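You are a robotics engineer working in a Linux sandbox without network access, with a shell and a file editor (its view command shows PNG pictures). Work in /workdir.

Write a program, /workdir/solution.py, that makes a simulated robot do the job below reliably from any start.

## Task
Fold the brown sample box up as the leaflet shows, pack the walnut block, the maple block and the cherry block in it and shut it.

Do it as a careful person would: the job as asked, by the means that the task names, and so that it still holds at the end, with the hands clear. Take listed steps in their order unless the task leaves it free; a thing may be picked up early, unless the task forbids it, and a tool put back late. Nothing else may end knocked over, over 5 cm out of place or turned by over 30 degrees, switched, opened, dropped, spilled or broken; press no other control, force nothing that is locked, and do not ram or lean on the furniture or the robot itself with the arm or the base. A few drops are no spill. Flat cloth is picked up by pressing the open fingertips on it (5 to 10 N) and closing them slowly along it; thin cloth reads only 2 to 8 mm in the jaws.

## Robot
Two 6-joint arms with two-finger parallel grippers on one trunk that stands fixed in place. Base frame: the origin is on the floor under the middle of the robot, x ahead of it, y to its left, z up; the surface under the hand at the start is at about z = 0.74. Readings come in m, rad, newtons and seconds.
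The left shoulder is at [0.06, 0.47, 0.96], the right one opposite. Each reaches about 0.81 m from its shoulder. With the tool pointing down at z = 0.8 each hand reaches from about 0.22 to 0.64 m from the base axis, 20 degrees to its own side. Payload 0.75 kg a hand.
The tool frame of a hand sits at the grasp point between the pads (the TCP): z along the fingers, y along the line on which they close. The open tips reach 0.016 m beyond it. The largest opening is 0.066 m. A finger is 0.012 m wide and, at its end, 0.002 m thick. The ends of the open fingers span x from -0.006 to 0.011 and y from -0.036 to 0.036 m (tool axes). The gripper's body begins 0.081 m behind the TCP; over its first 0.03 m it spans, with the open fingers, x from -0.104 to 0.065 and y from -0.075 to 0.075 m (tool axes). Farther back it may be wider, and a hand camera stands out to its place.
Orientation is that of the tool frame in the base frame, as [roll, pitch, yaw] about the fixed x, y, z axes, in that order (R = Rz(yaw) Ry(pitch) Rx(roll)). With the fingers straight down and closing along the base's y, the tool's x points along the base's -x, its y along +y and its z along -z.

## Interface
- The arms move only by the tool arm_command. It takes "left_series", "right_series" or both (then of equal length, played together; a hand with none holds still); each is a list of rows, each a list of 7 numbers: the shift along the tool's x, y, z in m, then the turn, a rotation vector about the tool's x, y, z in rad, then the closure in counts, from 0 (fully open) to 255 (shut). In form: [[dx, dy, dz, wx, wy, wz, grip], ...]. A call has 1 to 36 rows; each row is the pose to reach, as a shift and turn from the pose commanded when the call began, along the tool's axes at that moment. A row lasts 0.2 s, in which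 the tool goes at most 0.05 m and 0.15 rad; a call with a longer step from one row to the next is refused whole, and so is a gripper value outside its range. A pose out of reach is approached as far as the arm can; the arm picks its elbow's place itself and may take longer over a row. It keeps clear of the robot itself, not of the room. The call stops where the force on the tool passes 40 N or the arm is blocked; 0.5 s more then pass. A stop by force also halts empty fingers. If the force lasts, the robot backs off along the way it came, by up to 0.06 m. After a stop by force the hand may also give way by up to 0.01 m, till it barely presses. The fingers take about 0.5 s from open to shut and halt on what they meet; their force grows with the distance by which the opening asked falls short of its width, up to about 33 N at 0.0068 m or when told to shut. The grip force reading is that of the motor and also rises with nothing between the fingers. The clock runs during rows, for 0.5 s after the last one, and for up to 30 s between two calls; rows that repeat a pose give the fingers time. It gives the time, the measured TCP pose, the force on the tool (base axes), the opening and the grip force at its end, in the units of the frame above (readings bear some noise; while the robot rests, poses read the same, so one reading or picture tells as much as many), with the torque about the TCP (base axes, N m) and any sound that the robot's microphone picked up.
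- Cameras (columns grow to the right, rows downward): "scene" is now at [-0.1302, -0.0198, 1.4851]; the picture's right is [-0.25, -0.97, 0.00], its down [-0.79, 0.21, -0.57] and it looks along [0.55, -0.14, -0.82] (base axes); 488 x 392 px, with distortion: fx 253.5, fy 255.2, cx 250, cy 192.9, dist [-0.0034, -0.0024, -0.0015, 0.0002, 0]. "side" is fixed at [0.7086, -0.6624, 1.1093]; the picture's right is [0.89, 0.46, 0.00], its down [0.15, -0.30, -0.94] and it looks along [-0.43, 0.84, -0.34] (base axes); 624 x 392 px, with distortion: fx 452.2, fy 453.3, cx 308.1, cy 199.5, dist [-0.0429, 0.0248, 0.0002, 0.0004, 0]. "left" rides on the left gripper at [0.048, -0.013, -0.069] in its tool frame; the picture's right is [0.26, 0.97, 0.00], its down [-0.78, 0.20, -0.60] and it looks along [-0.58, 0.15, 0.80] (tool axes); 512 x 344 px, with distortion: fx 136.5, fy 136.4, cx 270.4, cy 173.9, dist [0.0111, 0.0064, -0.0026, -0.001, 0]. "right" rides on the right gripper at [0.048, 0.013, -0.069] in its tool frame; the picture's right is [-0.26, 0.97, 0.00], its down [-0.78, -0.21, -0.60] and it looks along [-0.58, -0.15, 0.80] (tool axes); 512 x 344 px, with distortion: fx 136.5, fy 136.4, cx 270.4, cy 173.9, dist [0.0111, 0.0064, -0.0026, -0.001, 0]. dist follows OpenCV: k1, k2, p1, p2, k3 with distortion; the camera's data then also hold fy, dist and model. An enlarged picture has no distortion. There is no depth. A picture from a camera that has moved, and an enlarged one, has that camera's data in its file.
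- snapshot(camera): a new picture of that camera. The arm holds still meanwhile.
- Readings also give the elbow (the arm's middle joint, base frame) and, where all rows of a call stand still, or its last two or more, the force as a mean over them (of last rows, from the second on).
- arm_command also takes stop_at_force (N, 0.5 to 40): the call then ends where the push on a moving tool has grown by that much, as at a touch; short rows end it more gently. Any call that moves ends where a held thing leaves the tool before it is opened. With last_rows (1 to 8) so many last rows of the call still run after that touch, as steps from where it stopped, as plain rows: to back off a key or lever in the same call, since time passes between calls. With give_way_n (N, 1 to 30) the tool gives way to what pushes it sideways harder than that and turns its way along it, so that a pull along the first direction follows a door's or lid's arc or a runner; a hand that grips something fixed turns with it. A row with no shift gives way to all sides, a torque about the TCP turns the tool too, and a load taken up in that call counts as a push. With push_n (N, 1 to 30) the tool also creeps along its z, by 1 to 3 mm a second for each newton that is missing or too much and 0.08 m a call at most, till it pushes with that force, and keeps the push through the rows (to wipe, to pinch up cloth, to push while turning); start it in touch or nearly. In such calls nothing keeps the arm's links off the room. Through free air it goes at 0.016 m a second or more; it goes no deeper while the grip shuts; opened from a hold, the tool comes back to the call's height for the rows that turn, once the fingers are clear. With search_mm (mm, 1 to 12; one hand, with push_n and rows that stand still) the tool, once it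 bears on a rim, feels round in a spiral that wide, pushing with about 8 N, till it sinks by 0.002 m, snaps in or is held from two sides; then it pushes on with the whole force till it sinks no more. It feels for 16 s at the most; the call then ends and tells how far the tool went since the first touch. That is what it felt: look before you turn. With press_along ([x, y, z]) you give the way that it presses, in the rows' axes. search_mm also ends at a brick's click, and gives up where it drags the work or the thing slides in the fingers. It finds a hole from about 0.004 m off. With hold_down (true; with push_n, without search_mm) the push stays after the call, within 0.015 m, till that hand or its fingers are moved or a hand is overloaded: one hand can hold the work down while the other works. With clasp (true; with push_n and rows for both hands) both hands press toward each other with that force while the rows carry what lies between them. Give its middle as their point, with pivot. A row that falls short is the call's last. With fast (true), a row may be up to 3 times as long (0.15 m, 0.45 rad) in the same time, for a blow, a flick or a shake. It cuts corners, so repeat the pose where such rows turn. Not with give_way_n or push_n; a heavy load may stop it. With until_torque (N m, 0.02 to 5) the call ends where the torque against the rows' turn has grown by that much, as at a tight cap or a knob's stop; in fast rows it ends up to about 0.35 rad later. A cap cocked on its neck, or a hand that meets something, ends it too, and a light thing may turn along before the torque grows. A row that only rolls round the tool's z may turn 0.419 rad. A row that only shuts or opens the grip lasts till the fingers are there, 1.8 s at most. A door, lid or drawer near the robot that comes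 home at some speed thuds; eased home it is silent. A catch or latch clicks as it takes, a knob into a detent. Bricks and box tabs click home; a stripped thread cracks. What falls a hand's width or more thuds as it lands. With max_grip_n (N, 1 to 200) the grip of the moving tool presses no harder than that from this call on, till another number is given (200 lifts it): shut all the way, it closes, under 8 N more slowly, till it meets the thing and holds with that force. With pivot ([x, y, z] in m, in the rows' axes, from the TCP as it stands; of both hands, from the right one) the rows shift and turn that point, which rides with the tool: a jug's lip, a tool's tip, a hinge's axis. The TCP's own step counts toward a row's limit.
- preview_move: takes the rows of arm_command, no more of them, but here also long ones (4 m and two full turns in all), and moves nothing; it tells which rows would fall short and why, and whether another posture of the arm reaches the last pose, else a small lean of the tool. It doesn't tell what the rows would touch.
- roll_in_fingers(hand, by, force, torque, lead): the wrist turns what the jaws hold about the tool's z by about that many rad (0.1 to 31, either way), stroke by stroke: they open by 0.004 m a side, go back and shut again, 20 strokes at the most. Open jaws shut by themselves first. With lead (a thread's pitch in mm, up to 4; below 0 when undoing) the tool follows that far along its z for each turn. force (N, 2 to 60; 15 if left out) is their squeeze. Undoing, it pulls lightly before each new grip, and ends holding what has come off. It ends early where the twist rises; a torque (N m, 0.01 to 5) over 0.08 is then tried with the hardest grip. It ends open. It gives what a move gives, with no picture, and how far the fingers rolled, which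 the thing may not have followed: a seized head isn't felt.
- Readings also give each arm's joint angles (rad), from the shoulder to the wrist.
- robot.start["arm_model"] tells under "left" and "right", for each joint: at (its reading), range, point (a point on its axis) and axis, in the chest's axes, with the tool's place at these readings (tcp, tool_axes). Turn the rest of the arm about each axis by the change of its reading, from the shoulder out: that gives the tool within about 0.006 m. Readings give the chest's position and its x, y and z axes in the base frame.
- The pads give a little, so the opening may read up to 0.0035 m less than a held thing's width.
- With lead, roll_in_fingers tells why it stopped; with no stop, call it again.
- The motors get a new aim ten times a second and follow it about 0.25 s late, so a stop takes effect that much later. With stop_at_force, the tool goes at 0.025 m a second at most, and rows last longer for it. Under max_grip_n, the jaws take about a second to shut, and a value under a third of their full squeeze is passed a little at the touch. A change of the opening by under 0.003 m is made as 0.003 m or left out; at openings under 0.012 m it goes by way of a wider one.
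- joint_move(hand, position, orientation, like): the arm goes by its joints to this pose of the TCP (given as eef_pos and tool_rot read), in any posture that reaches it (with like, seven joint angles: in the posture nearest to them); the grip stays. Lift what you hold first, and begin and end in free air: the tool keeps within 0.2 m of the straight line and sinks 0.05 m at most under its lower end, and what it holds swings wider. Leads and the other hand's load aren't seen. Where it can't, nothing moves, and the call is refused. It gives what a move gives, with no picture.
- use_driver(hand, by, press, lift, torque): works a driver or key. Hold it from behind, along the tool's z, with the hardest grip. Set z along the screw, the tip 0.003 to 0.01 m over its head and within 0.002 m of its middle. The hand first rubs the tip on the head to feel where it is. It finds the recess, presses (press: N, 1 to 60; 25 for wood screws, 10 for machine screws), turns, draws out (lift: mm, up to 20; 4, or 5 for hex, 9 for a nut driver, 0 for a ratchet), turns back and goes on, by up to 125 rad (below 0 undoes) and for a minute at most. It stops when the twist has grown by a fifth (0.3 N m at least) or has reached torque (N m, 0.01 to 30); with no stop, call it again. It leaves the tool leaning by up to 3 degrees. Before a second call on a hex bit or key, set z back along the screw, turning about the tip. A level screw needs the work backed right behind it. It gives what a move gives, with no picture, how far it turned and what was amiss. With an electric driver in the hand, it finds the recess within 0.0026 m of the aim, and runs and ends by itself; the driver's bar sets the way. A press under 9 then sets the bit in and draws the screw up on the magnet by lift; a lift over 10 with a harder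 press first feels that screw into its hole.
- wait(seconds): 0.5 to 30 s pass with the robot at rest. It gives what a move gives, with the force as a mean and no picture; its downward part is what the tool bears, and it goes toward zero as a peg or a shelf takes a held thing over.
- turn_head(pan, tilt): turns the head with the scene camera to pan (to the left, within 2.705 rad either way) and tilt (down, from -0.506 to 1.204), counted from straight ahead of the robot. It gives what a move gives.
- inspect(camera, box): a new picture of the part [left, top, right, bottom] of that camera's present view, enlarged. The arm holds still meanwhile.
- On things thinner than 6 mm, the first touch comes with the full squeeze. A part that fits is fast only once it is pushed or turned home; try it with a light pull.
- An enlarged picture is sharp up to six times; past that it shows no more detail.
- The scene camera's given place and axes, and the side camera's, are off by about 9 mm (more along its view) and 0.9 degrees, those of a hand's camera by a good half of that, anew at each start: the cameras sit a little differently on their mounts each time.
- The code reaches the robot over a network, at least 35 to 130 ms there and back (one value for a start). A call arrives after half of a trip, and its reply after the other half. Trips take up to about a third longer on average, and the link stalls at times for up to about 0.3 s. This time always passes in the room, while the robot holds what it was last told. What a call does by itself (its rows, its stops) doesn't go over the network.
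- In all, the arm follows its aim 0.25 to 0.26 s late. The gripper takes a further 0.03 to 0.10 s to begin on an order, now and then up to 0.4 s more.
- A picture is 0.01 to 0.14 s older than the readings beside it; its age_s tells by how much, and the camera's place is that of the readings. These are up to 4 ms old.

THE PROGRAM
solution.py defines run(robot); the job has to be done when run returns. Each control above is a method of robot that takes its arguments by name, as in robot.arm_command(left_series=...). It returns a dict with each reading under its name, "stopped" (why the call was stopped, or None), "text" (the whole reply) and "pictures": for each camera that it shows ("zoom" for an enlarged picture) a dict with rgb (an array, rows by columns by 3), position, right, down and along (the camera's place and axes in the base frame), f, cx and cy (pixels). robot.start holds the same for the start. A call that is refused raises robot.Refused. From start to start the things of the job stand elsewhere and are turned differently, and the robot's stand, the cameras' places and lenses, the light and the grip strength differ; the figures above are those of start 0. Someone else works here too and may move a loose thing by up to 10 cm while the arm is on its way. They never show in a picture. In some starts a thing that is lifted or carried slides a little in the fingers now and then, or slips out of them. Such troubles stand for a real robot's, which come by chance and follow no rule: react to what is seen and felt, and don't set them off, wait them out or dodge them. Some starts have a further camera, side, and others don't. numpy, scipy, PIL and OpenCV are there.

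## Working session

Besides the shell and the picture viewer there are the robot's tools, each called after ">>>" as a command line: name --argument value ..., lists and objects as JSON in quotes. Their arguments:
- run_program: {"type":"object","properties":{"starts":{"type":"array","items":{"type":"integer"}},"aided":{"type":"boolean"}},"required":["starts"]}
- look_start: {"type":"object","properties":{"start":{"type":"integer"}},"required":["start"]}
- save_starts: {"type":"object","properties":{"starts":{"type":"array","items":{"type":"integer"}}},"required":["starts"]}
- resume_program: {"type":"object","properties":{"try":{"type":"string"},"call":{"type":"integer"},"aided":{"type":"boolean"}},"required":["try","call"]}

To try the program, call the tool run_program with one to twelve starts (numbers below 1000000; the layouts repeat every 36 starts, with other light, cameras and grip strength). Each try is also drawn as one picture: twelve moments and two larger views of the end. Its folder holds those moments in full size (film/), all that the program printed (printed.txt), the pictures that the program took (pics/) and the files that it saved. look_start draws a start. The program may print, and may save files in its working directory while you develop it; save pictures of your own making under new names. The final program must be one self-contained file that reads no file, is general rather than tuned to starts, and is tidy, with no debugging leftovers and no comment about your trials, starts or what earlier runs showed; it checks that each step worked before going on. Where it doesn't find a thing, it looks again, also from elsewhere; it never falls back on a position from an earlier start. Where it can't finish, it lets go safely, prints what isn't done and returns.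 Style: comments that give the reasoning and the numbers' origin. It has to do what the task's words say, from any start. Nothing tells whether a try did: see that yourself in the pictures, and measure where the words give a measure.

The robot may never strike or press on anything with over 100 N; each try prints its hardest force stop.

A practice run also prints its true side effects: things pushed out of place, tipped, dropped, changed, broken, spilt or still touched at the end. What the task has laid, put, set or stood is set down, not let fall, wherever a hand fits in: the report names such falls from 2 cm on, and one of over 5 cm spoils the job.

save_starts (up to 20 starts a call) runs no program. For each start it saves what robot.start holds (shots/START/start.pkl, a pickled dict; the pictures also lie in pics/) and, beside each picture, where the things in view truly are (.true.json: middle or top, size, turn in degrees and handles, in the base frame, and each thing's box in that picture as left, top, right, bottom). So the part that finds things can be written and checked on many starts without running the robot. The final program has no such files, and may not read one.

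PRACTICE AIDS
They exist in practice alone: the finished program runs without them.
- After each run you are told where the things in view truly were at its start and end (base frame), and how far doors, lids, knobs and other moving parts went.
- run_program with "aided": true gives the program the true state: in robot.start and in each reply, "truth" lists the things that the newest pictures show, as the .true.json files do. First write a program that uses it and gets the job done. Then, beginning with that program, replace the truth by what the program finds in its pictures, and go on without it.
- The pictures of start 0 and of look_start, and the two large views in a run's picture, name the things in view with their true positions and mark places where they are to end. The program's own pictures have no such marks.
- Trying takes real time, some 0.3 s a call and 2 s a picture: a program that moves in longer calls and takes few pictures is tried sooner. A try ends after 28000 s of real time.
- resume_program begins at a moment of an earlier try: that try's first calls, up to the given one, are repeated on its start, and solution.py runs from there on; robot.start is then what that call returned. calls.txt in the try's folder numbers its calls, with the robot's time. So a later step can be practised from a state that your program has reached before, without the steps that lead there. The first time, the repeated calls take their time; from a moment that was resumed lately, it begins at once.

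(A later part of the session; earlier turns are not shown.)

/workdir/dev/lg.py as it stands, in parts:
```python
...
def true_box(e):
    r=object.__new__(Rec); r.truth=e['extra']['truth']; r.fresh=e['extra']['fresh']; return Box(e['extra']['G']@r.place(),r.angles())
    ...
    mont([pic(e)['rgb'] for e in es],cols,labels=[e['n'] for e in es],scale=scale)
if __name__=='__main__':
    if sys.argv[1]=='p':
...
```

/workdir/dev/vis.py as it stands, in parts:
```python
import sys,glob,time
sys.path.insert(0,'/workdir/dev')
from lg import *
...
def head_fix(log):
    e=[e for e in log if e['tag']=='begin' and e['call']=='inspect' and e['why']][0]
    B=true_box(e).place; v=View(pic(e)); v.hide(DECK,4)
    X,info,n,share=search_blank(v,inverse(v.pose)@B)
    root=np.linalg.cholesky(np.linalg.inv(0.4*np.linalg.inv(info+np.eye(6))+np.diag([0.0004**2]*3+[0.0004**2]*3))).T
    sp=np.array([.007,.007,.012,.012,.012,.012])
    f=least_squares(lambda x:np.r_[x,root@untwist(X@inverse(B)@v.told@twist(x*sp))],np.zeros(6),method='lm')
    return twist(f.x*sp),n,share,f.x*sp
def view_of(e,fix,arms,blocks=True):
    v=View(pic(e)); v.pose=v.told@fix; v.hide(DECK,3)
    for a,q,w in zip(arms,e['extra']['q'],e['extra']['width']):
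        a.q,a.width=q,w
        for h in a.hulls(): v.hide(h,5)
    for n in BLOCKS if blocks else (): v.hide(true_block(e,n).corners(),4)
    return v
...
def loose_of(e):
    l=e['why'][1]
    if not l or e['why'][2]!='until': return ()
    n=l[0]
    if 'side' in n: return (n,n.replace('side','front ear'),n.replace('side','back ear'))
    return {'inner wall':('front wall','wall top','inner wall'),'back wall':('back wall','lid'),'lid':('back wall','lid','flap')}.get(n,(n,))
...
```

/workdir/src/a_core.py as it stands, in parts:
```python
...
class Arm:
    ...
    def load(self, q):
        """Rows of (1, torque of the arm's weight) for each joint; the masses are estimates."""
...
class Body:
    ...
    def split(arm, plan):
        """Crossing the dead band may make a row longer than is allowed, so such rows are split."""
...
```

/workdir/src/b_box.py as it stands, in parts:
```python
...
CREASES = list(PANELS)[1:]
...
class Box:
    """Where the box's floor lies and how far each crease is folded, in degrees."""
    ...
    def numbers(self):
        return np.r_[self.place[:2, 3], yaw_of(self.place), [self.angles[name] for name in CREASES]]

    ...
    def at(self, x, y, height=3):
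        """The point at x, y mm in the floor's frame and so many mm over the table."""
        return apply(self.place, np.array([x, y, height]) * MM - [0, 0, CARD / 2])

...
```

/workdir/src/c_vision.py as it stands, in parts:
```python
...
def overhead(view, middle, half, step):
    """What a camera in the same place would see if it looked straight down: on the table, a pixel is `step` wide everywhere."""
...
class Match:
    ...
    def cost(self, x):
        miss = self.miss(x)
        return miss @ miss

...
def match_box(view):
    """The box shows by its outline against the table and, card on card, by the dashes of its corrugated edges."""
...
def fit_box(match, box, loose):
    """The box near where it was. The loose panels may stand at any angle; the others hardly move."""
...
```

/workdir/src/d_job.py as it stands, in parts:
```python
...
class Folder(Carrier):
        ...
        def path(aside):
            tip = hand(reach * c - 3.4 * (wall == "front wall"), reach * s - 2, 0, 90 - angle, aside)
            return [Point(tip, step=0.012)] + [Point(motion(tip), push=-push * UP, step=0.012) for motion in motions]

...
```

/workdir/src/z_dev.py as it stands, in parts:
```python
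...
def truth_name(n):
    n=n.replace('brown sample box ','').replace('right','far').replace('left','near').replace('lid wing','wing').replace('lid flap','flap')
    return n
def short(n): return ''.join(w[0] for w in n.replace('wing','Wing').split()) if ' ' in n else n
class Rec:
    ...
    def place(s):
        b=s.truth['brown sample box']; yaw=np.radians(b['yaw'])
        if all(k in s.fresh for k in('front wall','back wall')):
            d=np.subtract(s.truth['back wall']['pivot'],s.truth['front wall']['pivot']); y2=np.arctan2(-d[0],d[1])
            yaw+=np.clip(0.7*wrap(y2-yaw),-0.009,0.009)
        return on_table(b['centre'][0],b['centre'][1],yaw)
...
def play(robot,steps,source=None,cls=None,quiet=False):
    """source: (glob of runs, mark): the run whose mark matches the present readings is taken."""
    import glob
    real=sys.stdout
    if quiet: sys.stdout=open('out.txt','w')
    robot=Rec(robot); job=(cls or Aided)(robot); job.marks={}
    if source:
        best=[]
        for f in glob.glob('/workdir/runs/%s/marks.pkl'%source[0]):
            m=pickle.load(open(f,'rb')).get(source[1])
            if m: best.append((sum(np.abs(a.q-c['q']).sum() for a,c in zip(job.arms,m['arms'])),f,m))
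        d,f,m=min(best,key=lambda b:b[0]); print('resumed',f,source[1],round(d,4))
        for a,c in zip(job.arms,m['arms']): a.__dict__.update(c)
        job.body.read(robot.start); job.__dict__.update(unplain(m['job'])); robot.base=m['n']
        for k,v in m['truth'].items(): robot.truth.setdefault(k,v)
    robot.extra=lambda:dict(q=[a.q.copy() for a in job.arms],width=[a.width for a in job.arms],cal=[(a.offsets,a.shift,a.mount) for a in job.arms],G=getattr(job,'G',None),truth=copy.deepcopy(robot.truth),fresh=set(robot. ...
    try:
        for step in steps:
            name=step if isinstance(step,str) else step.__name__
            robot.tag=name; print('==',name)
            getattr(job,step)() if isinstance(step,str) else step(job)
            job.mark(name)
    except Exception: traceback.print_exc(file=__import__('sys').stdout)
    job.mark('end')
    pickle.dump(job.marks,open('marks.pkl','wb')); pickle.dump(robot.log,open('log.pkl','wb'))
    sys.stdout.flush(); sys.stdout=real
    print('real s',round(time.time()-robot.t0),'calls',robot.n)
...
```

View /workdir/m.png

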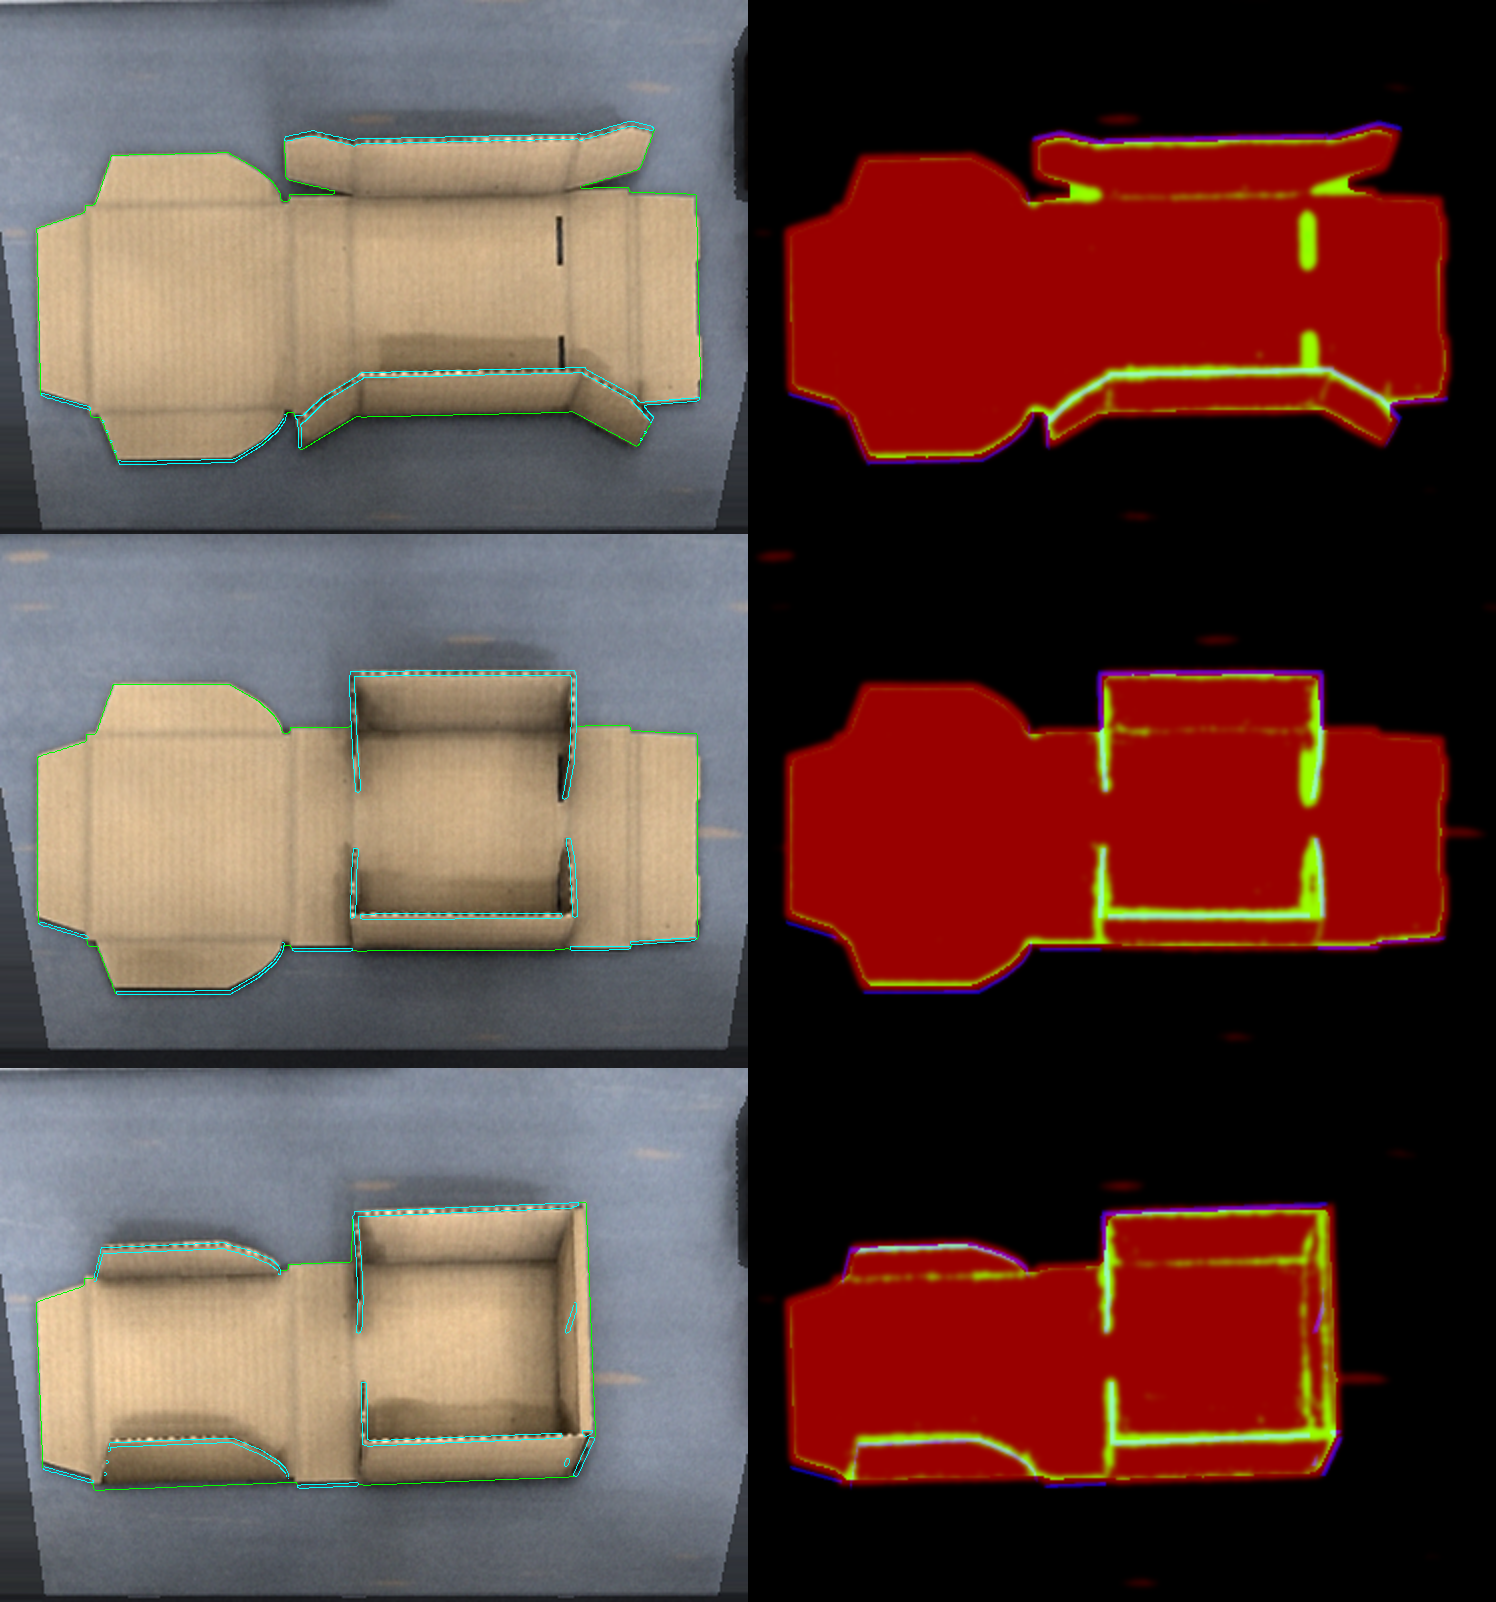

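```bash
cd /workdir && cat > dev/ev_box.py <<'E'
import sys,os
os.environ['OMP_NUM_THREADS']='1'; os.environ['OPENBLAS_NUM_THREADS']='1'
sys.path.insert(0,'/workdir/dev')
from vis import *
cv2.setNumThreads(1)
from multiprocessing import Pool
def one(run):
    log,marks,arms=load(run); fix=head_fix(log)[0]; R=[]; prev=None
    for e in log:
        if e['why'] and e['why'][0]=='look' and e['call']=='inspect' and e['extra']['box']:
            loose=loose_of(e)
            if sys.argv[2]=='loose' and not loose: continue
            tb=true_box(e); b=Box(*e['extra']['box'])
            if tb.place[2,3]>0.76 or e['extra']['truth']['brown sample box'].get('tilt',0)>3: continue
            t=time.time(); v=overhead(view_of(e,fix,arms),b.at(40,65),(0.22,0.28),0.0015); m=match_box(v); x=fit_box(m,b,loose)
            R.append((run,e['n'],e['tag'],e['why'][2],loose,x,tb.numbers(),m.cost(x),m.cost(tb.numbers()),time.time()-t))
    return R
if __name__=='__main__':
    runs=[os.path.basename(r) for r in sorted(glob.glob('/workdir/runs/'+sys.argv[1]+'*'))]
    with Pool(2) as p: R=sum(p.map(one,runs,1),[])
    pickle.dump(R,open('/tmp/R.pkl','wb'))
    import collections; G=collections.defaultdict(list)
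    for r in R: G[(r[2],r[4][0] if r[4] else '')].append(r)
    for k,rs in G.items():
        d=np.array([r[5]-r[6] for r in rs]); d[:,:2]*=1e3; d[:,2]=np.degrees(d[:,2])
        s='%-11s %-4s n%3d xyyaw %s sd %s max %s'%(k[0],short(k[1]),len(rs),d[:,:3].mean(0).round(1),d[:,:3].std(0).round(1),np.abs(d[:,:3]).max(0).round(1))
        for n in rs[0][4]: a=d[:,3+CREASES.index(n)]; s+=' %s %.0f..%.0f'%(short(n),a.min(),a.max())
        print(' '.join(s.split()),'cost %.0f/%.0f t%.1f'%(np.median([r[7] for r in rs]),max(r[7] for r in rs),np.mean([r[9] for r in rs])))
E
time python3 dev/ev_box.py 044 loose
```

```text
far_side fs n 14 xyyaw [ 0.6 -0.1 -0.2] sd [0.5 0.4 0.4] max [1.3 0.9 1. ] fs -2..3 ffe -2..1 fbe -3..2 cost 1773/2581 t1.5
near_side ns n 14 xyyaw [-0.2 -0.2 -0.4] sd [0.6 0.5 0.4] max [1.1 1.1 0.9] ns -0..3 nfe -3..1 nbe -6..-0 cost 1634/2596 t1.4
ears nfe n 7 xyyaw [-0.2 -0.8 -0.3] sd [0.2 0.5 0.4] max [0.5 1.3 0.8] nfe 2..3 cost 1351/2113 t0.6
ears ffe n 7 xyyaw [-0. -0.4 -0. ] sd [0.3 0.3 0.3] max [0.6 0.8 0.5] ffe 2..5 cost 1203/2058 t0.7
ears nbe n 7 xyyaw [ 0.1 -0.1 -0.1] sd [0.3 0.6 0.1] max [0.7 1.2 0.3] nbe 1..2 cost 1263/2241 t0.6
ears fbe n 7 xyyaw [ 0.2 -0.2 -0.3] sd [0.3 0.4 0.2] max [0.5 0.8 0.6] fbe 1..2 cost 1120/2332 t0.4
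front_up fw n 14 xyyaw [-0. -0.3 -0.2] sd [0.3 0.7 0.3] max [0.6 1.4 0.7] fw 0..2 cost 1392/2325 t0.4
front_roll fw n 7 xyyaw [-0.3 0.3 -0.5] sd [0.3 0.5 0.3] max [0.8 1. 0.9] fw 0..3 wt -100..-71 iw -93..-66 cost 1405/2241 t1.3
wings nW n 17 xyyaw [-0.2 0.2 -0.3] sd [0.5 0.6 0.4] max [1.3 1.6 0.9] nW -2..4 cost 1495/2380 t0.7
wings fW n 14 xyyaw [-0.1 0. -0.3] sd [0.4 0.6 0.4] max [0.7 1.2 1.1] fW -1..2 cost 1500/2295 t0.7
flap flap n 14 xyyaw [-0.1 0.3 -0.4] sd [0.6 0.6 0.3] max [1. 1.3 0.9] flap 0..3 cost 1710/2656 t0.7
back_wall bw n 14 xyyaw [-0. -0.8 -0. ] sd [0.4 0.5 0.3] max [0.6 1.5 0.6] bw -4..4 lid -4..4 cost 2163/2998 t1.0
shut bw n 7 xyyaw [-0.7 0.6 -0.3] sd [0.3 2.9 0.3] max [1.4 7.1 0.7] bw -2..9 lid -6..7 flap -31..-13 cost 1928/3149 t1.1
real	1m12.615s
user	1m48.039s
sys	0m4.963s
```

```bash
cd /workdir && ls -la . src dev && wc -l src/*
```

```text
.:
total 2736
drwxr-xr-x  8 agent agent    4096 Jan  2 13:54 .
drwxr-xr-x 22 root  root     4096 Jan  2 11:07 ..
drwxr-xr-x  2 agent agent    4096 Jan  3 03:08 dev
-rw-r--r--  1 agent agent 1648053 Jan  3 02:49 m.png
-rw-r--r--  1 agent agent 1022030 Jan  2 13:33 m2.png
drwxr-xr-x  2 agent agent    4096 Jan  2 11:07 pics
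drwxr-xr-x 65 agent agent    4096 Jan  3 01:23 runs
drwxr-xr-x 14 agent agent    4096 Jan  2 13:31 shots
-rw-r--r--  1 agent agent   85339 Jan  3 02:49 solution.py
drwxr-xr-x  2 agent agent    4096 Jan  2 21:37 src
drwxr-xr-x  3 agent agent    4096 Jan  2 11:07 start0

dev:
total 328
drwxr-xr-x 2 agent agent  4096 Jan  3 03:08 .
drwxr-xr-x 8 agent agent  4096 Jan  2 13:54 ..
-rw-r--r-- 1 agent agent  3360 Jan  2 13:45 an1.py
-rw-r--r-- 1 agent agent  1577 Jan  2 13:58 an2.py
-rw-r--r-- 1 agent agent   641 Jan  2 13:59 an3.py
-rw-r--r-- 1 agent agent   581 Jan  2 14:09 an4.py
-rw-r--r-- 1 agent agent   774 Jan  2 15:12 an5.py
-rw-r--r-- 1 agent agent  5444 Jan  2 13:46 b0.py
-rw-r--r-- 1 agent agent  3263 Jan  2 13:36 base0.py
-rw-r--r-- 1 agent agent  1867 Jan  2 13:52 cal_exp.py
-rw-r--r-- 1 agent agent 34378 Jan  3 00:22 d_job_042.py
-rw-r--r-- 1 agent agent  2044 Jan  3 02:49 dry.py
-rw-r--r-- 1 agent agent  1755 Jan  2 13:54 e1.py
-rw-r--r-- 1 agent agent   711 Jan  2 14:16 e2.py
-rw-r--r-- 1 agent agent  1305 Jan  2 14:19 e3.py
-rw-r--r-- 1 agent agent   439 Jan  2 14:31 e4.py
-rw-r--r-- 1 agent agent   867 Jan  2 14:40 e5.py
-rw-r--r-- 1 agent agent  1987 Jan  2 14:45 e6.py
-rw-r--r-- 1 agent agent  1739 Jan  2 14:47 e7.py
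-rw-r--r-- 1 agent agent  1852 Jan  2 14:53 e8.py
-rw-r--r-- 1 agent agent   865 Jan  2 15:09 e9.py
-rw-r--r-- 1 agent agent  1734 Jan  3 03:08 ev_box.py
-rw-r--r-- 1 agent agent  4341 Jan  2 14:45 exp_base.py
-rw-r--r-- 1 agent agent  2049 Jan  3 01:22 fake.py
-rw-r--r-- 1 agent agent  3447 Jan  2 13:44 flat0.py
-rw-r--r-- 1 agent agent  2181 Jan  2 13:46 kin0.py
-rw-r--r-- 1 agent agent  1856 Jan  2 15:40 lg.py
-rw-r--r-- 1 agent agent 36561 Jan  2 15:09 lib1.py
-rw-r--r-- 1 agent agent 85292 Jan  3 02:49 lib2.py
-rwxr-xr-x 1 agent agent   247 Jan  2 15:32 mk.sh
-rw-r--r-- 1 agent agent   631 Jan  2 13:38 mont.py
-rwxr-xr-x 1 agent agent   212 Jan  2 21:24 o.sh
-rw-r--r-- 1 agent agent  8042 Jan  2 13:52 old_vision0.py
-rw-r--r-- 1 agent agent  7022 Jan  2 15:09 prim.py
-rw-r--r-- 1 agent agent  1080 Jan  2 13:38 rect.py
-rw-r--r-- 1 agent agent  2794 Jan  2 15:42 s2.py
-rw-r--r-- 1 agent agent   540 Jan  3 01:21 sum.py
-rw-r--r-- 1 agent agent   283 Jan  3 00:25 t_all.py
-rw-r--r-- 1 agent agent  1994 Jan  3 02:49 vis.py
-rw-r--r-- 1 agent agent    47 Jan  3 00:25 x1.py
-rw-r--r-- 1 agent agent    69 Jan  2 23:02 x2.py
-rw-r--r-- 1 agent agent  2579 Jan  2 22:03 x3.py

src:
total 100
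drwxr-xr-x 2 agent agent  4096 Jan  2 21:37 .
drwxr-xr-x 8 agent agent  4096 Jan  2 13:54 ..
-rw-r--r-- 1 agent agent 16011 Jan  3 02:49 a_core.py
-rw-r--r-- 1 agent agent  6906 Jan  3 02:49 b_box.py
-rw-r--r-- 1 agent agent 15044 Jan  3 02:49 c_vision.py
-rw-r--r-- 1 agent agent 38148 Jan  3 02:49 d_job.py
-rw-r--r-- 1 agent agent  9183 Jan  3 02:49 z_dev.py
  365 src/a_core.py
  160 src/b_box.py
  296 src/c_vision.py
  692 src/d_job.py
  147 src/z_dev.py
 1660 total
```

```bash
cd /workdir && cat src/a_core.py
```

```text
import contextlib
import functools
import itertools
import re

import cv2
import numpy as np
from scipy.optimize import least_squares
from scipy.spatial import ConvexHull, cKDTree
from scipy.spatial.transform import Rotation

MM = 1e-3
TABLE = 0.74
UP = np.array([0, 0, 1.0])


class Setback(Exception):
    """Something unforeseen has happened; the step can be begun again."""


class Trouble(Exception):
    """A step has failed and cannot be put right."""


# ---------------------------------------------------------------- geometry

def unit(v):
    v = np.asarray(v, float)
    return v / (np.linalg.norm(v, axis=-1, keepdims=True) + 1e-12)


def rot(vector):
    return cv2.Rodrigues(np.asarray(vector, float))[0]


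def rotvec(R):
    return Rotation.from_matrix(R).as_rotvec()


def rot_y(a):
    c, s = np.cos(a), np.sin(a)
    return np.array([[c, 0, s], [0, 1, 0], [-s, 0, c]])


def rot_z(a):
    c, s = np.cos(a), np.sin(a)
    return np.array([[c, -s, 0], [s, c, 0], [0, 0, 1]])


def pose(p=(0, 0, 0), R=np.eye(3)):
    T = np.eye(4)
    T[:3, :3], T[:3, 3] = R, p
    return T


def inverse(T):
    return pose(-T[:3, :3].T @ T[:3, 3], T[:3, :3].T)


def twist(x):
    return pose(x[:3], rot(x[3:]))


def untwist(T):
    return np.r_[T[:3, 3], rotvec(T[:3, :3])]


def apply(T, points):
    return np.asarray(points) @ T[:3, :3].T + T[:3, 3]


def moved(T, shift):
    return pose(T[:3, 3] + shift, T[:3, :3])


def blend(A, B, s):
    return pose(A[:3, 3] * (1 - s) + B[:3, 3] * s, A[:3, :3] @ rot(s * rotvec(A[:3, :3].T @ B[:3, :3])))


def apart(A, B):
    """Distance and angle between two poses."""
    return np.linalg.norm(A[:3, 3] - B[:3, 3]), np.linalg.norm(rotvec(A[:3, :3].T @ B[:3, :3]))


def wrap(a, period=2 * np.pi):
    return (a + period / 2) % period - period / 2


def heading(degrees):
    return np.array([np.cos(np.radians(degrees)), np.sin(np.radians(degrees)), 0])


def lean(toward, by, jaws):
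    """Tool axes of a hand that points down, is turned by `jaws` from its start
    orientation and then leans its body `by` toward a heading (all in degrees)."""
    return rot(np.radians(by) * heading(toward + 90)) @ rot_z(np.radians(jaws)) @ rot_y(np.pi)


# ---------------------------------------------------------------- the arms

# Link lengths and joint ranges are those of robot.start["arm_model"].
UPPER_ARM, FOREARM, WRIST_TO_TCP = np.array([0.0596, 0, 0.3]), 0.3, 0.1998
JOINT_LOW = np.array([-3.054, -1.815, 0.035, -3.054, -1.833, -3.054])
JOINT_HIGH = np.array([3.054, 1.222, 3.107, 3.054, 2.199, 3.054])
# All plans place the middle of the fingertips, which lies here in the tool frame.
TIP = pose([0.0025, 0, 0.016])
# Shut jaws read 0 mm, and 2 mm on a single card.
OPEN, EMPTY = 0.066, 0.0008
# N m per rad of the joints' servos, from their sag under the arm's weight.
STIFFNESS = np.array([210, 280, 350, 80, 100, 30])


def cuboid(*spans):
    """Corners of a box that is given by its three spans in mm."""
    return np.array(list(itertools.product(*spans))) * MM


def finger_hull(side, width):
    """Corners of a finger in the tip frame, from its profile in the hand camera's pictures."""
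    return np.array([[x * half * MM, side * (width / 2 + y * MM), -back * MM]
                     for back, half, inner, outer in ((0, 6, 0, 2), (16, 11.5, 0, 8), (56, 25, 4, 23), (73, 30, 6, 25), (97, 17, 6, 25))
                     for x in (-1, 1) for y in (inner, outer)])


def hand_hulls(width):
    """Convex parts of a hand in the tip frame: fingers, palm, the two cameras and the wrist."""
    return [finger_hull(1, width), finger_hull(-1, width), cuboid((-20, 20), (-80, 80), (-125, -97)),
            cuboid((0, 66), (-30, 30), (-125, -72)), cuboid((-106, 0), (-24, 24), (-170, -115)),
            cuboid((-40, 40), (-40, 40), (-215, -125))]


class Arm:
    """One arm: its kinematics, its calibration and a model of its soft joints."""

    def __init__(self, name):
        self.name = name
        self.sign = -1 if name == "left" else 1
        self.shoulder = np.array([0.06, -0.47 * self.sign, 0.96])
        self.offsets, self.shift, self.mount = np.zeros(6), np.zeros(3), np.eye(4)
        self.q = self.aim = self.goal = None
        self.width = self.opening = OPEN
        # A joint comes to rest short of its aim by sag + friction * (way it moved).
        # Both grow with the load: columns are 1 and the weight's torque.
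        self.sag = np.array([[0, 0], [6, 2.8], [6, 0], [0, 6], [0, 10], [0, 0]]) * 1e-3
        self.friction = np.array([[2.5, 0], [12.5, 1], [9, 0], [5, 0], [5, 0], [3, 0]]) * 1e-3
        self.rests, self.unsure = [], False

    def chain(self, q):
        """TCP pose, Jacobian and (shoulder, elbow, wrist) of the ideal arm."""
        s = self.sign
        R0 = rot_z(s * q[0])
        R1 = R0 @ rot_y(q[1])
        R2 = R1 @ rot_y(q[2])
        R4 = R2 @ rot_z(s * q[3]) @ rot_y(q[4])
        R5 = R4 @ rot_z(s * q[5])
        elbow = self.shoulder + R1 @ UPPER_ARM
        wrist = elbow + R2[:, 2] * FOREARM
        tcp = wrist + R5[:, 2] * WRIST_TO_TCP
        axes = np.array([s * R0[:, 2], R1[:, 1], R2[:, 1], s * R2[:, 2], R4[:, 1], s * R5[:, 2]])
        points = np.array([self.shoulder, self.shoulder, elbow, wrist, wrist, wrist])
        return pose(tcp, R5), np.vstack([np.cross(axes, tcp - points).T, axes.T]), points[1:4]

    def tip(self, q=None):
        """Where the fingertips truly are at these joint readings."""
        return moved(self.chain((self.q if q is None else q) + self.offsets)[0], self.shift) @ TIP

    def hulls(self):
        """Convex shapes that enclose the arm where it is."""
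        shoulder, elbow, wrist = self.chain(self.q + self.offsets)[2]
        link = cuboid(*[(-45, 45)] * 3)
        return [apply(self.tip(), hull) for hull in hand_hulls(self.width)] + [
            np.vstack([link + elbow, link + end]) for end in (shoulder, wrist)]

    def joints_for(self, tip, near=None):
        """The joint readings that put the fingertips there, or None if there are none."""
        T = moved(tip, -self.shift) @ inverse(TIP)
        wrist = T[:3, 3] - WRIST_TO_TCP * T[:3, 2] - self.shoulder
        out, upper = np.hypot(*wrist[:2]), np.linalg.norm(UPPER_ARM)
        cosine = (wrist @ wrist - upper ** 2 - FOREARM ** 2) / (2 * upper * FOREARM)
        if abs(cosine) > 1:
            return None
        swing, bend, crank = np.arctan2(wrist[1], wrist[0]), np.arccos(cosine), np.arctan2(*UPPER_ARM[::2])
        rise = np.arctan2(out, wrist[2]) - np.arctan2(FOREARM * np.sin(bend), upper + FOREARM * cosine)
        M = (rot_z(swing) @ rot_y(rise + bend)).T @ T[:3, :3]
        s = self.sign
        options = [np.array([s * swing, rise - crank, bend + crank, s * np.arctan2(f * M[1, 2], f * M[0, 2]),
                             f * np.arccos(np.clip(M[2, 2], -1, 1)), s * np.arctan2(f * M[2, 1], -f * M[2, 0])])
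                   - self.offsets for f in (1, -1)]
        q = options[0] if near is None else min(options, key=lambda o: np.abs(o - near).sum())
        return q if (q > JOINT_LOW + 0.03).all() and (q < JOINT_HIGH - 0.03).all() else None

    def load(self, q):
        """Rows of (1, torque of the arm's weight) for each joint; the masses are estimates."""
        T, J, (shoulder, elbow, wrist) = self.chain(q)
        masses = np.array([0.8, 0.73, 0.11, 0.6])
        centres = np.array([shoulder + 0.7 * (elbow - shoulder), elbow + 0.63 * (wrist - elbow),
                            wrist + 0.04 * T[:3, 2], wrist + 0.11 * T[:3, 2] - 0.015 * T[:3, 0]])
        torque = np.zeros(6)
        for j, (point, first) in enumerate([(shoulder, 0), (elbow, 1), (wrist, 2), (wrist, 2), (wrist, 3)], 1):
            torque[j] = J[3:, j] @ np.cross(masses[first:] @ (centres[first:] - point), [0, 0, -9.81])
        return np.column_stack([np.ones(6), torque])

    def play(self, q):
        """Sag and half the width of the friction's dead band at this posture."""
        load = self.load(q)
        return (self.sag * load).sum(1), (self.friction * np.abs(load)).sum(1)

    def learn(self, way):
        """Take in where the joints came to rest after a free move, and refit sag and friction."""
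        sag, friction = self.play(self.q)
        self.rests.append((self.q - self.aim, way, self.load(self.q)))
        errors, ways, loads = (np.array(x) for x in zip(*self.rests[-40:]))
        for j in range(6):
            rows = np.abs(ways[:, j]) > 0.99
            load, w = loads[rows, j], ways[rows, j]
            left = errors[rows, j] - load @ self.sag[j] + w * (np.abs(load) @ self.friction[j])
            A = np.column_stack([np.ones(len(w)), -w])
            change = np.linalg.solve(A.T @ A + 1.5 * np.eye(2), A.T @ left)
            self.sag[j, 0] += change[0]
            self.friction[j, 0] = max(self.friction[j, 0] + change[1], 1e-3)

    def read(self, reply):
        q = np.delete(reply[self.name + "_joint angles"], 2)
        T, J, _ = self.chain(q)
        # The position is read ten times as finely as the angles, so it refines them.
        self.q = q + np.linalg.pinv(J[:3]) @ (reply[self.name + "_eef_pos"] - T[:3, 3])
        self.width = reply[self.name + "_gripper_width"]
        self.force = np.array(reply[self.name + "_ft_force"])

    def aims(self, postures, pushes):
        """The aims that take the joints through these postures, pushing with these forces."""
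        way, last, aims = self.way, self.planned, []
        for q, push in zip(postures, pushes):
            # A joint counts as having turned round after 3 mrad; less would only chatter.
            way = np.clip(way + (q - last) / 0.0015, -1, 1)
            sag, friction = self.play(q)
            torque = self.chain(q)[1][:3].T @ push
            aims.append(np.clip(q - sag + friction * way + torque / STIFFNESS, JOINT_LOW + 0.004, JOINT_HIGH - 0.004))
            last = q
        return aims, way


def rest(arm):
    return pose([0.32, -0.40 * arm.sign, 1.0], lean(0, 0, 0))


class Point:
    """A waypoint: fingertip pose, jaw opening, push in N, and the step per 0.2 s row on the way to it."""

    def __init__(self, tip, opening=None, push=(0, 0, 0), step=0.02, dwell=0, by_joints=False):
        self.tip, self.opening, self.push = tip, opening, np.array(push, float)
        self.step, self.dwell, self.by_joints = step, dwell, by_joints


class Body:
    """The robot's two arms, moved along waypoints in true coordinates."""

    def __init__(self, robot):
        self.robot = robot
        self.left, self.right = self.arms = Arm("left"), Arm("right")
        self.heard = ""
        self.read(robot.start)
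        for arm in self.arms:
            self.take_up(arm)

    def read(self, reply):
        self.reply = reply
        for arm in self.arms:
            arm.read(reply)

    @staticmethod
    def rows(arm, points):
        """Posture, opening and push for each row of a path that begins where the arm is."""
        q, opening, push, rows = arm.planned, arm.opening, arm.push, []
        for point in points:
            start, q_start = arm.tip(q), q
            distance, angle = apart(start, point.tip)
            # Turning about the tips swings the wrist, 0.2 m up, so it counts as a way too.
            count = max(distance / point.step, angle / min(0.11, point.step / 0.1), 1)
            if point.by_joints:
                q_end = arm.joints_for(point.tip)
                if q_end is None:
                    raise Setback(f"the {arm.name} hand cannot reach {point.tip[:3, 3].round(3)}")
                count = max(count, np.abs(q_end - q).max() / 0.13)
            count = int(np.ceil(count))
            new_opening = opening if point.opening is None else point.opening
            for s in np.arange(1, count + 1) / count:
                new = q_start + s * (q_end - q_start) if point.by_joints else arm.joints_for(blend(start, point.tip, s), q)
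                if new is None or np.abs(new - q).max() > 1:
                    raise Setback(f"the {arm.name} hand cannot go straight to {point.tip[:3, 3].round(3)}")
                q = new
                rows.append((q, opening + s * (new_opening - opening), push + s * (point.push - push)))
            opening, push = new_opening, point.push
            rows += rows[-1:] * point.dwell
        return rows

    def move(self, paths, learn=False, **options):
        """Play the paths ({arm: waypoints}) together; raises Setback if they are stopped."""
        plans = {}
        for arm, rows in {arm: self.rows(arm, points) for arm, points in paths.items()}.items():
            postures, openings, pushes = zip(*rows)
            aims, arm.way = arm.aims(postures, pushes)
            plans[arm], arm.push, arm.planned = list(zip(aims, openings)), pushes[-1], postures[-1]
        self.play(plans, options)
        for arm in plans if learn else ():
            if apart(arm.tip(), arm.tip(arm.planned))[0] > 0.012:
                arm.unsure = True
            if not arm.unsure:
                arm.learn(arm.way)

    @staticmethod
    def split(arm, plan):
        """Crossing the dead band may make a row longer than is allowed, so such rows are split."""
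        rows, last = [], arm.aim
        for aim, opening in plan:
            distance, angle = apart(arm.chain(last)[0], arm.chain(aim)[0])
            parts = int(max(distance / 0.047, angle / 0.14)) + 1
            rows += [(last + (aim - last) * (k + 1) / parts, opening) for k in range(parts)]
            last = aim
        return rows

    def play(self, plans, options):
        """Send rows of (joint aims, opening), 36 to a call."""
        plans = {arm: self.split(arm, plan) for arm, plan in plans.items()}
        length = max(map(len, plans.values()))
        plans = {arm: (plan + plan[-1:] * length)[:length] for arm, plan in plans.items()}
        for first in range(0, length, 36):
            gripping = [arm.name for arm in self.arms if arm.opening == 0 and arm.width > EMPTY]
            series = {}
            for arm, plan in plans.items():
                back = inverse(arm.chain(arm.aim)[0])
                series[arm.name + "_series"] = [
                    untwist(back @ arm.chain(aim)[0]).tolist() + [int(round(255 * (1 - opening / OPEN)))]
                    for aim, opening in plan[first:first + 36]]
                arm.aim, arm.opening = plan[:first + 36][-1]
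            self.read(self.robot.arm_command(**series, **options))
            self.heard += self.reply["text"]
            stopped = self.reply["stopped"] or ("out of reach" in self.reply["text"] and "out of reach")
            if not stopped:
                continue
            # The robot takes card that touches both fingers for held, and stops when it comes free.
            loss = re.search(r"row (\d+) \((\w+) hand\): the held thing left", stopped)
            if loss and loss[2] not in gripping:
                row = min(first + int(loss[1]), length - 1)
                remaining = {arm: plans[arm][row:] if arm in plans else [(arm.aim, arm.opening)] for arm in self.arms}
                for arm in self.arms:
                    arm.aim, arm.unsure = arm.q.copy(), True
                return self.play(remaining, options)
            for arm in self.arms:
                self.take_up(arm)
                arm.unsure = True
            raise Setback(stopped)

    def take_up(self, arm):
        """After a stop the robot aims both hands at the poses it measured."""
        arm.aim, arm.planned, arm.push, arm.way = arm.q.copy(), arm.q.copy(), np.zeros(3), np.zeros(6)

    def fix_aim(self, arm, tip):
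        """Go by joint_move, the one absolute command, after which the arm's aim is known exactly."""
        q = arm.joints_for(tip)
        T = arm.chain(q)[0]
        self.read(self.robot.joint_move(hand=arm.name, position=T[:3, 3].tolist(), like=np.insert(q, 2, 0).tolist(),
                                        orientation=Rotation.from_matrix(T[:3, :3]).as_euler("xyz").tolist()))
        self.take_up(arm)
        arm.aim, arm.unsure = q, False
```

```bash
cd /workdir && cat src/b_box.py
```

```text
# ---------------------------------------------------------------- the box

CARD = 3 * MM


def mirrored(half):
    return half + [(-x, y) for x, y in half[::-1]]


def cut():
    """The flat blank as measured in enlarged pictures: for each panel its parent, a point of its
    crease, the heading from there across the panel, and its corners. In mm from the middle
    of the floor, with y toward the lid. Creases lie at half the card's thickness."""
    panels = {
        "floor": (None, (0, 0), 0, mirrored([(81.5, -81.5), (81.5, 81.5)])),
        "front wall": ("floor", (0, -81.5), -90, mirrored([(82.5, -126.5), (82.5, -81.5)])),
        "wall top": ("front wall", (0, -126.5), -90, mirrored([(78.6, -133.3), (78.6, -126.5)])),
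        "inner wall": ("wall top", (0, -133.3), -90, mirrored([(76, -176.1), (78.3, -133.3)])),
        "back wall": ("floor", (0, 81.5), 90, mirrored([(82.5, 81.5), (82.5, 126.5)])),
        "lid": ("back wall", (0, 126.5), 90, mirrored([(77.8, 126.5), (77.8, 279.2)])),
        "flap": ("lid", (0, 279.2), 90, mirrored([(72.7, 279.2), (61.2, 316)]))}
    far = {
        "side": ("floor", (81.5, 0), 0, [(81.5, -78.6), (126.6, -78.6), (126.6, 78.6), (81.5, 78.6)]),
        "front ear": ("side", (104.5, -78.3), -90, [(84.2, -136.7), (114.8, -136.7), (124.7, -116.9), (124.7, -78.3), (84.2, -78.3)]),
        "back ear": ("side", (104.5, 78.3), 90, [(84.2, 78.3), (124.7, 78.3), (124.7, 110.3), (114.8, 130.6), (84.2, 130.6)]),
        "wing": ("lid", (77, 215), 0, [(77, 133.3), (84.2, 134.4), (92.3, 139.8), (102.2, 151.5), (114.4, 172.4), (114.4, 258.4), (77, 272.4)])}
    for name, (parent, (x, y), out, corners) in far.items():
        panels["far " + name] = ("far " + parent if parent in far else parent, (x, y), out, corners)
        panels["near " + name] = ("near " + parent if parent in far else parent, (-x, y), 180 - out, [(-a, b) for a, b in corners[::-1]])
    return panels


PANELS = cut()
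FLAT = {name: pose(np.r_[point, 0] * MM, rot_z(np.radians(out))) for name, (_, point, out, _) in PANELS.items()}
CORNERS = {name: apply(inverse(FLAT[name]), np.c_[panel[3], np.zeros(len(panel[3]))] * MM) for name, panel in PANELS.items()}
LID = ("lid", "flap", "far wing", "near wing")
DEPTH = {name: corners[:, 0].max() / MM for name, corners in CORNERS.items()}
CREASES = list(PANELS)[1:]
HINGES = {name: inverse(FLAT[PANELS[name][0]]) @ FLAT[name] for name in CREASES}
MIDDLE = {name: np.r_[corners.mean(0), 1] for name, corners in CORNERS.items()}
SLABS = {name: np.array([corners - CARD / 2 * UP, corners + CARD / 2 * UP]) for name, corners in CORNERS.items()}


def cut_edges(name):
    """A panel's edges that are no creases, each as the number of its second corner and its outward normal."""
    creases = [np.eye(4)] + [HINGES[child] for child in CREASES if PANELS[child][0] == name]
    corners = CORNERS[name]
    return [(k, np.cross(unit(corners[k] - corners[k - 1]), UP)[:2]) for k in range(len(corners))
            if all(np.abs(apply(inverse(crease), corners[[k - 1, k]])[:, 0]).max() > MM for crease in creases)]


CUT_EDGES = {name: cut_edges(name) for name in PANELS}


def on_table(x, y, yaw, height=CARD / 2):
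    return pose([x, y, TABLE + height], rot_z(yaw))


def yaw_of(T):
    return np.arctan2(T[1, 0], T[0, 0])


class Box:
    """Where the box's floor lies and how far each crease is folded, in degrees."""

    def __init__(self, place, angles=()):
        self.place = place
        self.angles = {**dict.fromkeys(CREASES, 0.0), **dict(angles)}

    @classmethod
    def of(cls, numbers):
        return cls(on_table(*numbers[:3]), zip(CREASES, numbers[3:]))

    def numbers(self):
        return np.r_[self.place[:2, 3], yaw_of(self.place), [self.angles[name] for name in CREASES]]

    def frames(self):
        """Each panel's frame: on its crease, with x across the panel and z toward the box's inside."""
        frames = {"floor": self.place}
        for name in CREASES:
            frames[name] = frames[PANELS[name][0]] @ HINGES[name] @ pose(R=rot_y(-np.radians(self.angles[name])))
        return frames

    def panel(self, name):
        return self.frames()[name]

    def crease(self, name):
        """The frame that a panel would have if it were not folded."""
        return self.panel(PANELS[name][0]) @ HINGES[name]

    def corners(self, name):
        return apply(self.panel(name), CORNERS[name])

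    def at(self, x, y, height=3):
        """The point at x, y mm in the floor's frame and so many mm over the table."""
        return apply(self.place, np.array([x, y, height]) * MM - [0, 0, CARD / 2])

    def away_from(self, other):
        return max(np.linalg.norm(self.at(0, y) - other.at(0, y)) for y in (-130, 270))


def cos_sin(degrees):
    return np.cos(np.radians(degrees)), np.sin(np.radians(degrees))


def turn(crease, degrees):
    """The motion that folds by so many degrees about a crease."""
    return crease @ pose(R=rot_y(-np.radians(degrees))) @ inverse(crease)


def set_after(peak):
    """The angle at which a crease stays after it was bent to `peak` degrees (measured on this card)."""
    return 0.58 * peak - 7


def across(crease, u, z, width, tilt=0, aside=0, flip=1):
    """Fingertip pose with the jaws closing across a crease. The low corner of the outer finger's
    end lies at (u, z) mm from the crease. The hand leans outward by `tilt` degrees and toward
    the crease's y by `aside`; `flip` says whether the tool's y points outward."""
    c, s = cos_sin(tilt)
    out, down = np.array([c, 0, -s]), np.array([-s, 0, -c])
    R = rot(-np.radians(aside) * out) @ np.column_stack([np.cross(flip * out, down), flip * out, down])
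    corner = width / 2 * out + 6 * np.clip(aside / 5, -1, 1) * np.sign(R[1, 0]) * R[:, 0]
    return crease @ pose((np.array([u, 0, z]) - corner) * MM, R)


def outline(place, half, step=0.01):
    """Points that cover a rectangle on the table."""
    x, y = np.meshgrid(*(np.linspace(-h, h, int(2 * h / step) + 2) for h in half[:2]))
    return apply(place, np.column_stack([x.ravel(), y.ravel(), 0 * x.ravel()]))[:, :2]


def footprint(place):
    """Points that cover the flat blank."""
    return np.vstack([outline(place @ pose([0, y * MM, 0]), np.array(half) * MM)
                      for y, half in ((-3, (127, 134)), (203, (115, 70)), (68, (78, 248)))])


def gap(a, b):
    return cKDTree(a).query(b)[0].min()


BLOCKS = ("walnut", "maple", "cherry")
LYING, ON_EDGE = np.array([100, 36, 18]) * MM, np.array([100, 18, 36]) * MM
CUBE = np.array(list(itertools.product((-0.5, 0.5), repeat=3)))


class Block:
    """A block's middle and turn, and its length, width and height as it lies."""

    def __init__(self, place, size=LYING):
        self.place, self.size = place, size

    def corners(self):
        return apply(self.place, CUBE * self.size)

    def footprint(self):
        return outline(self.place, self.size / 2)
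```

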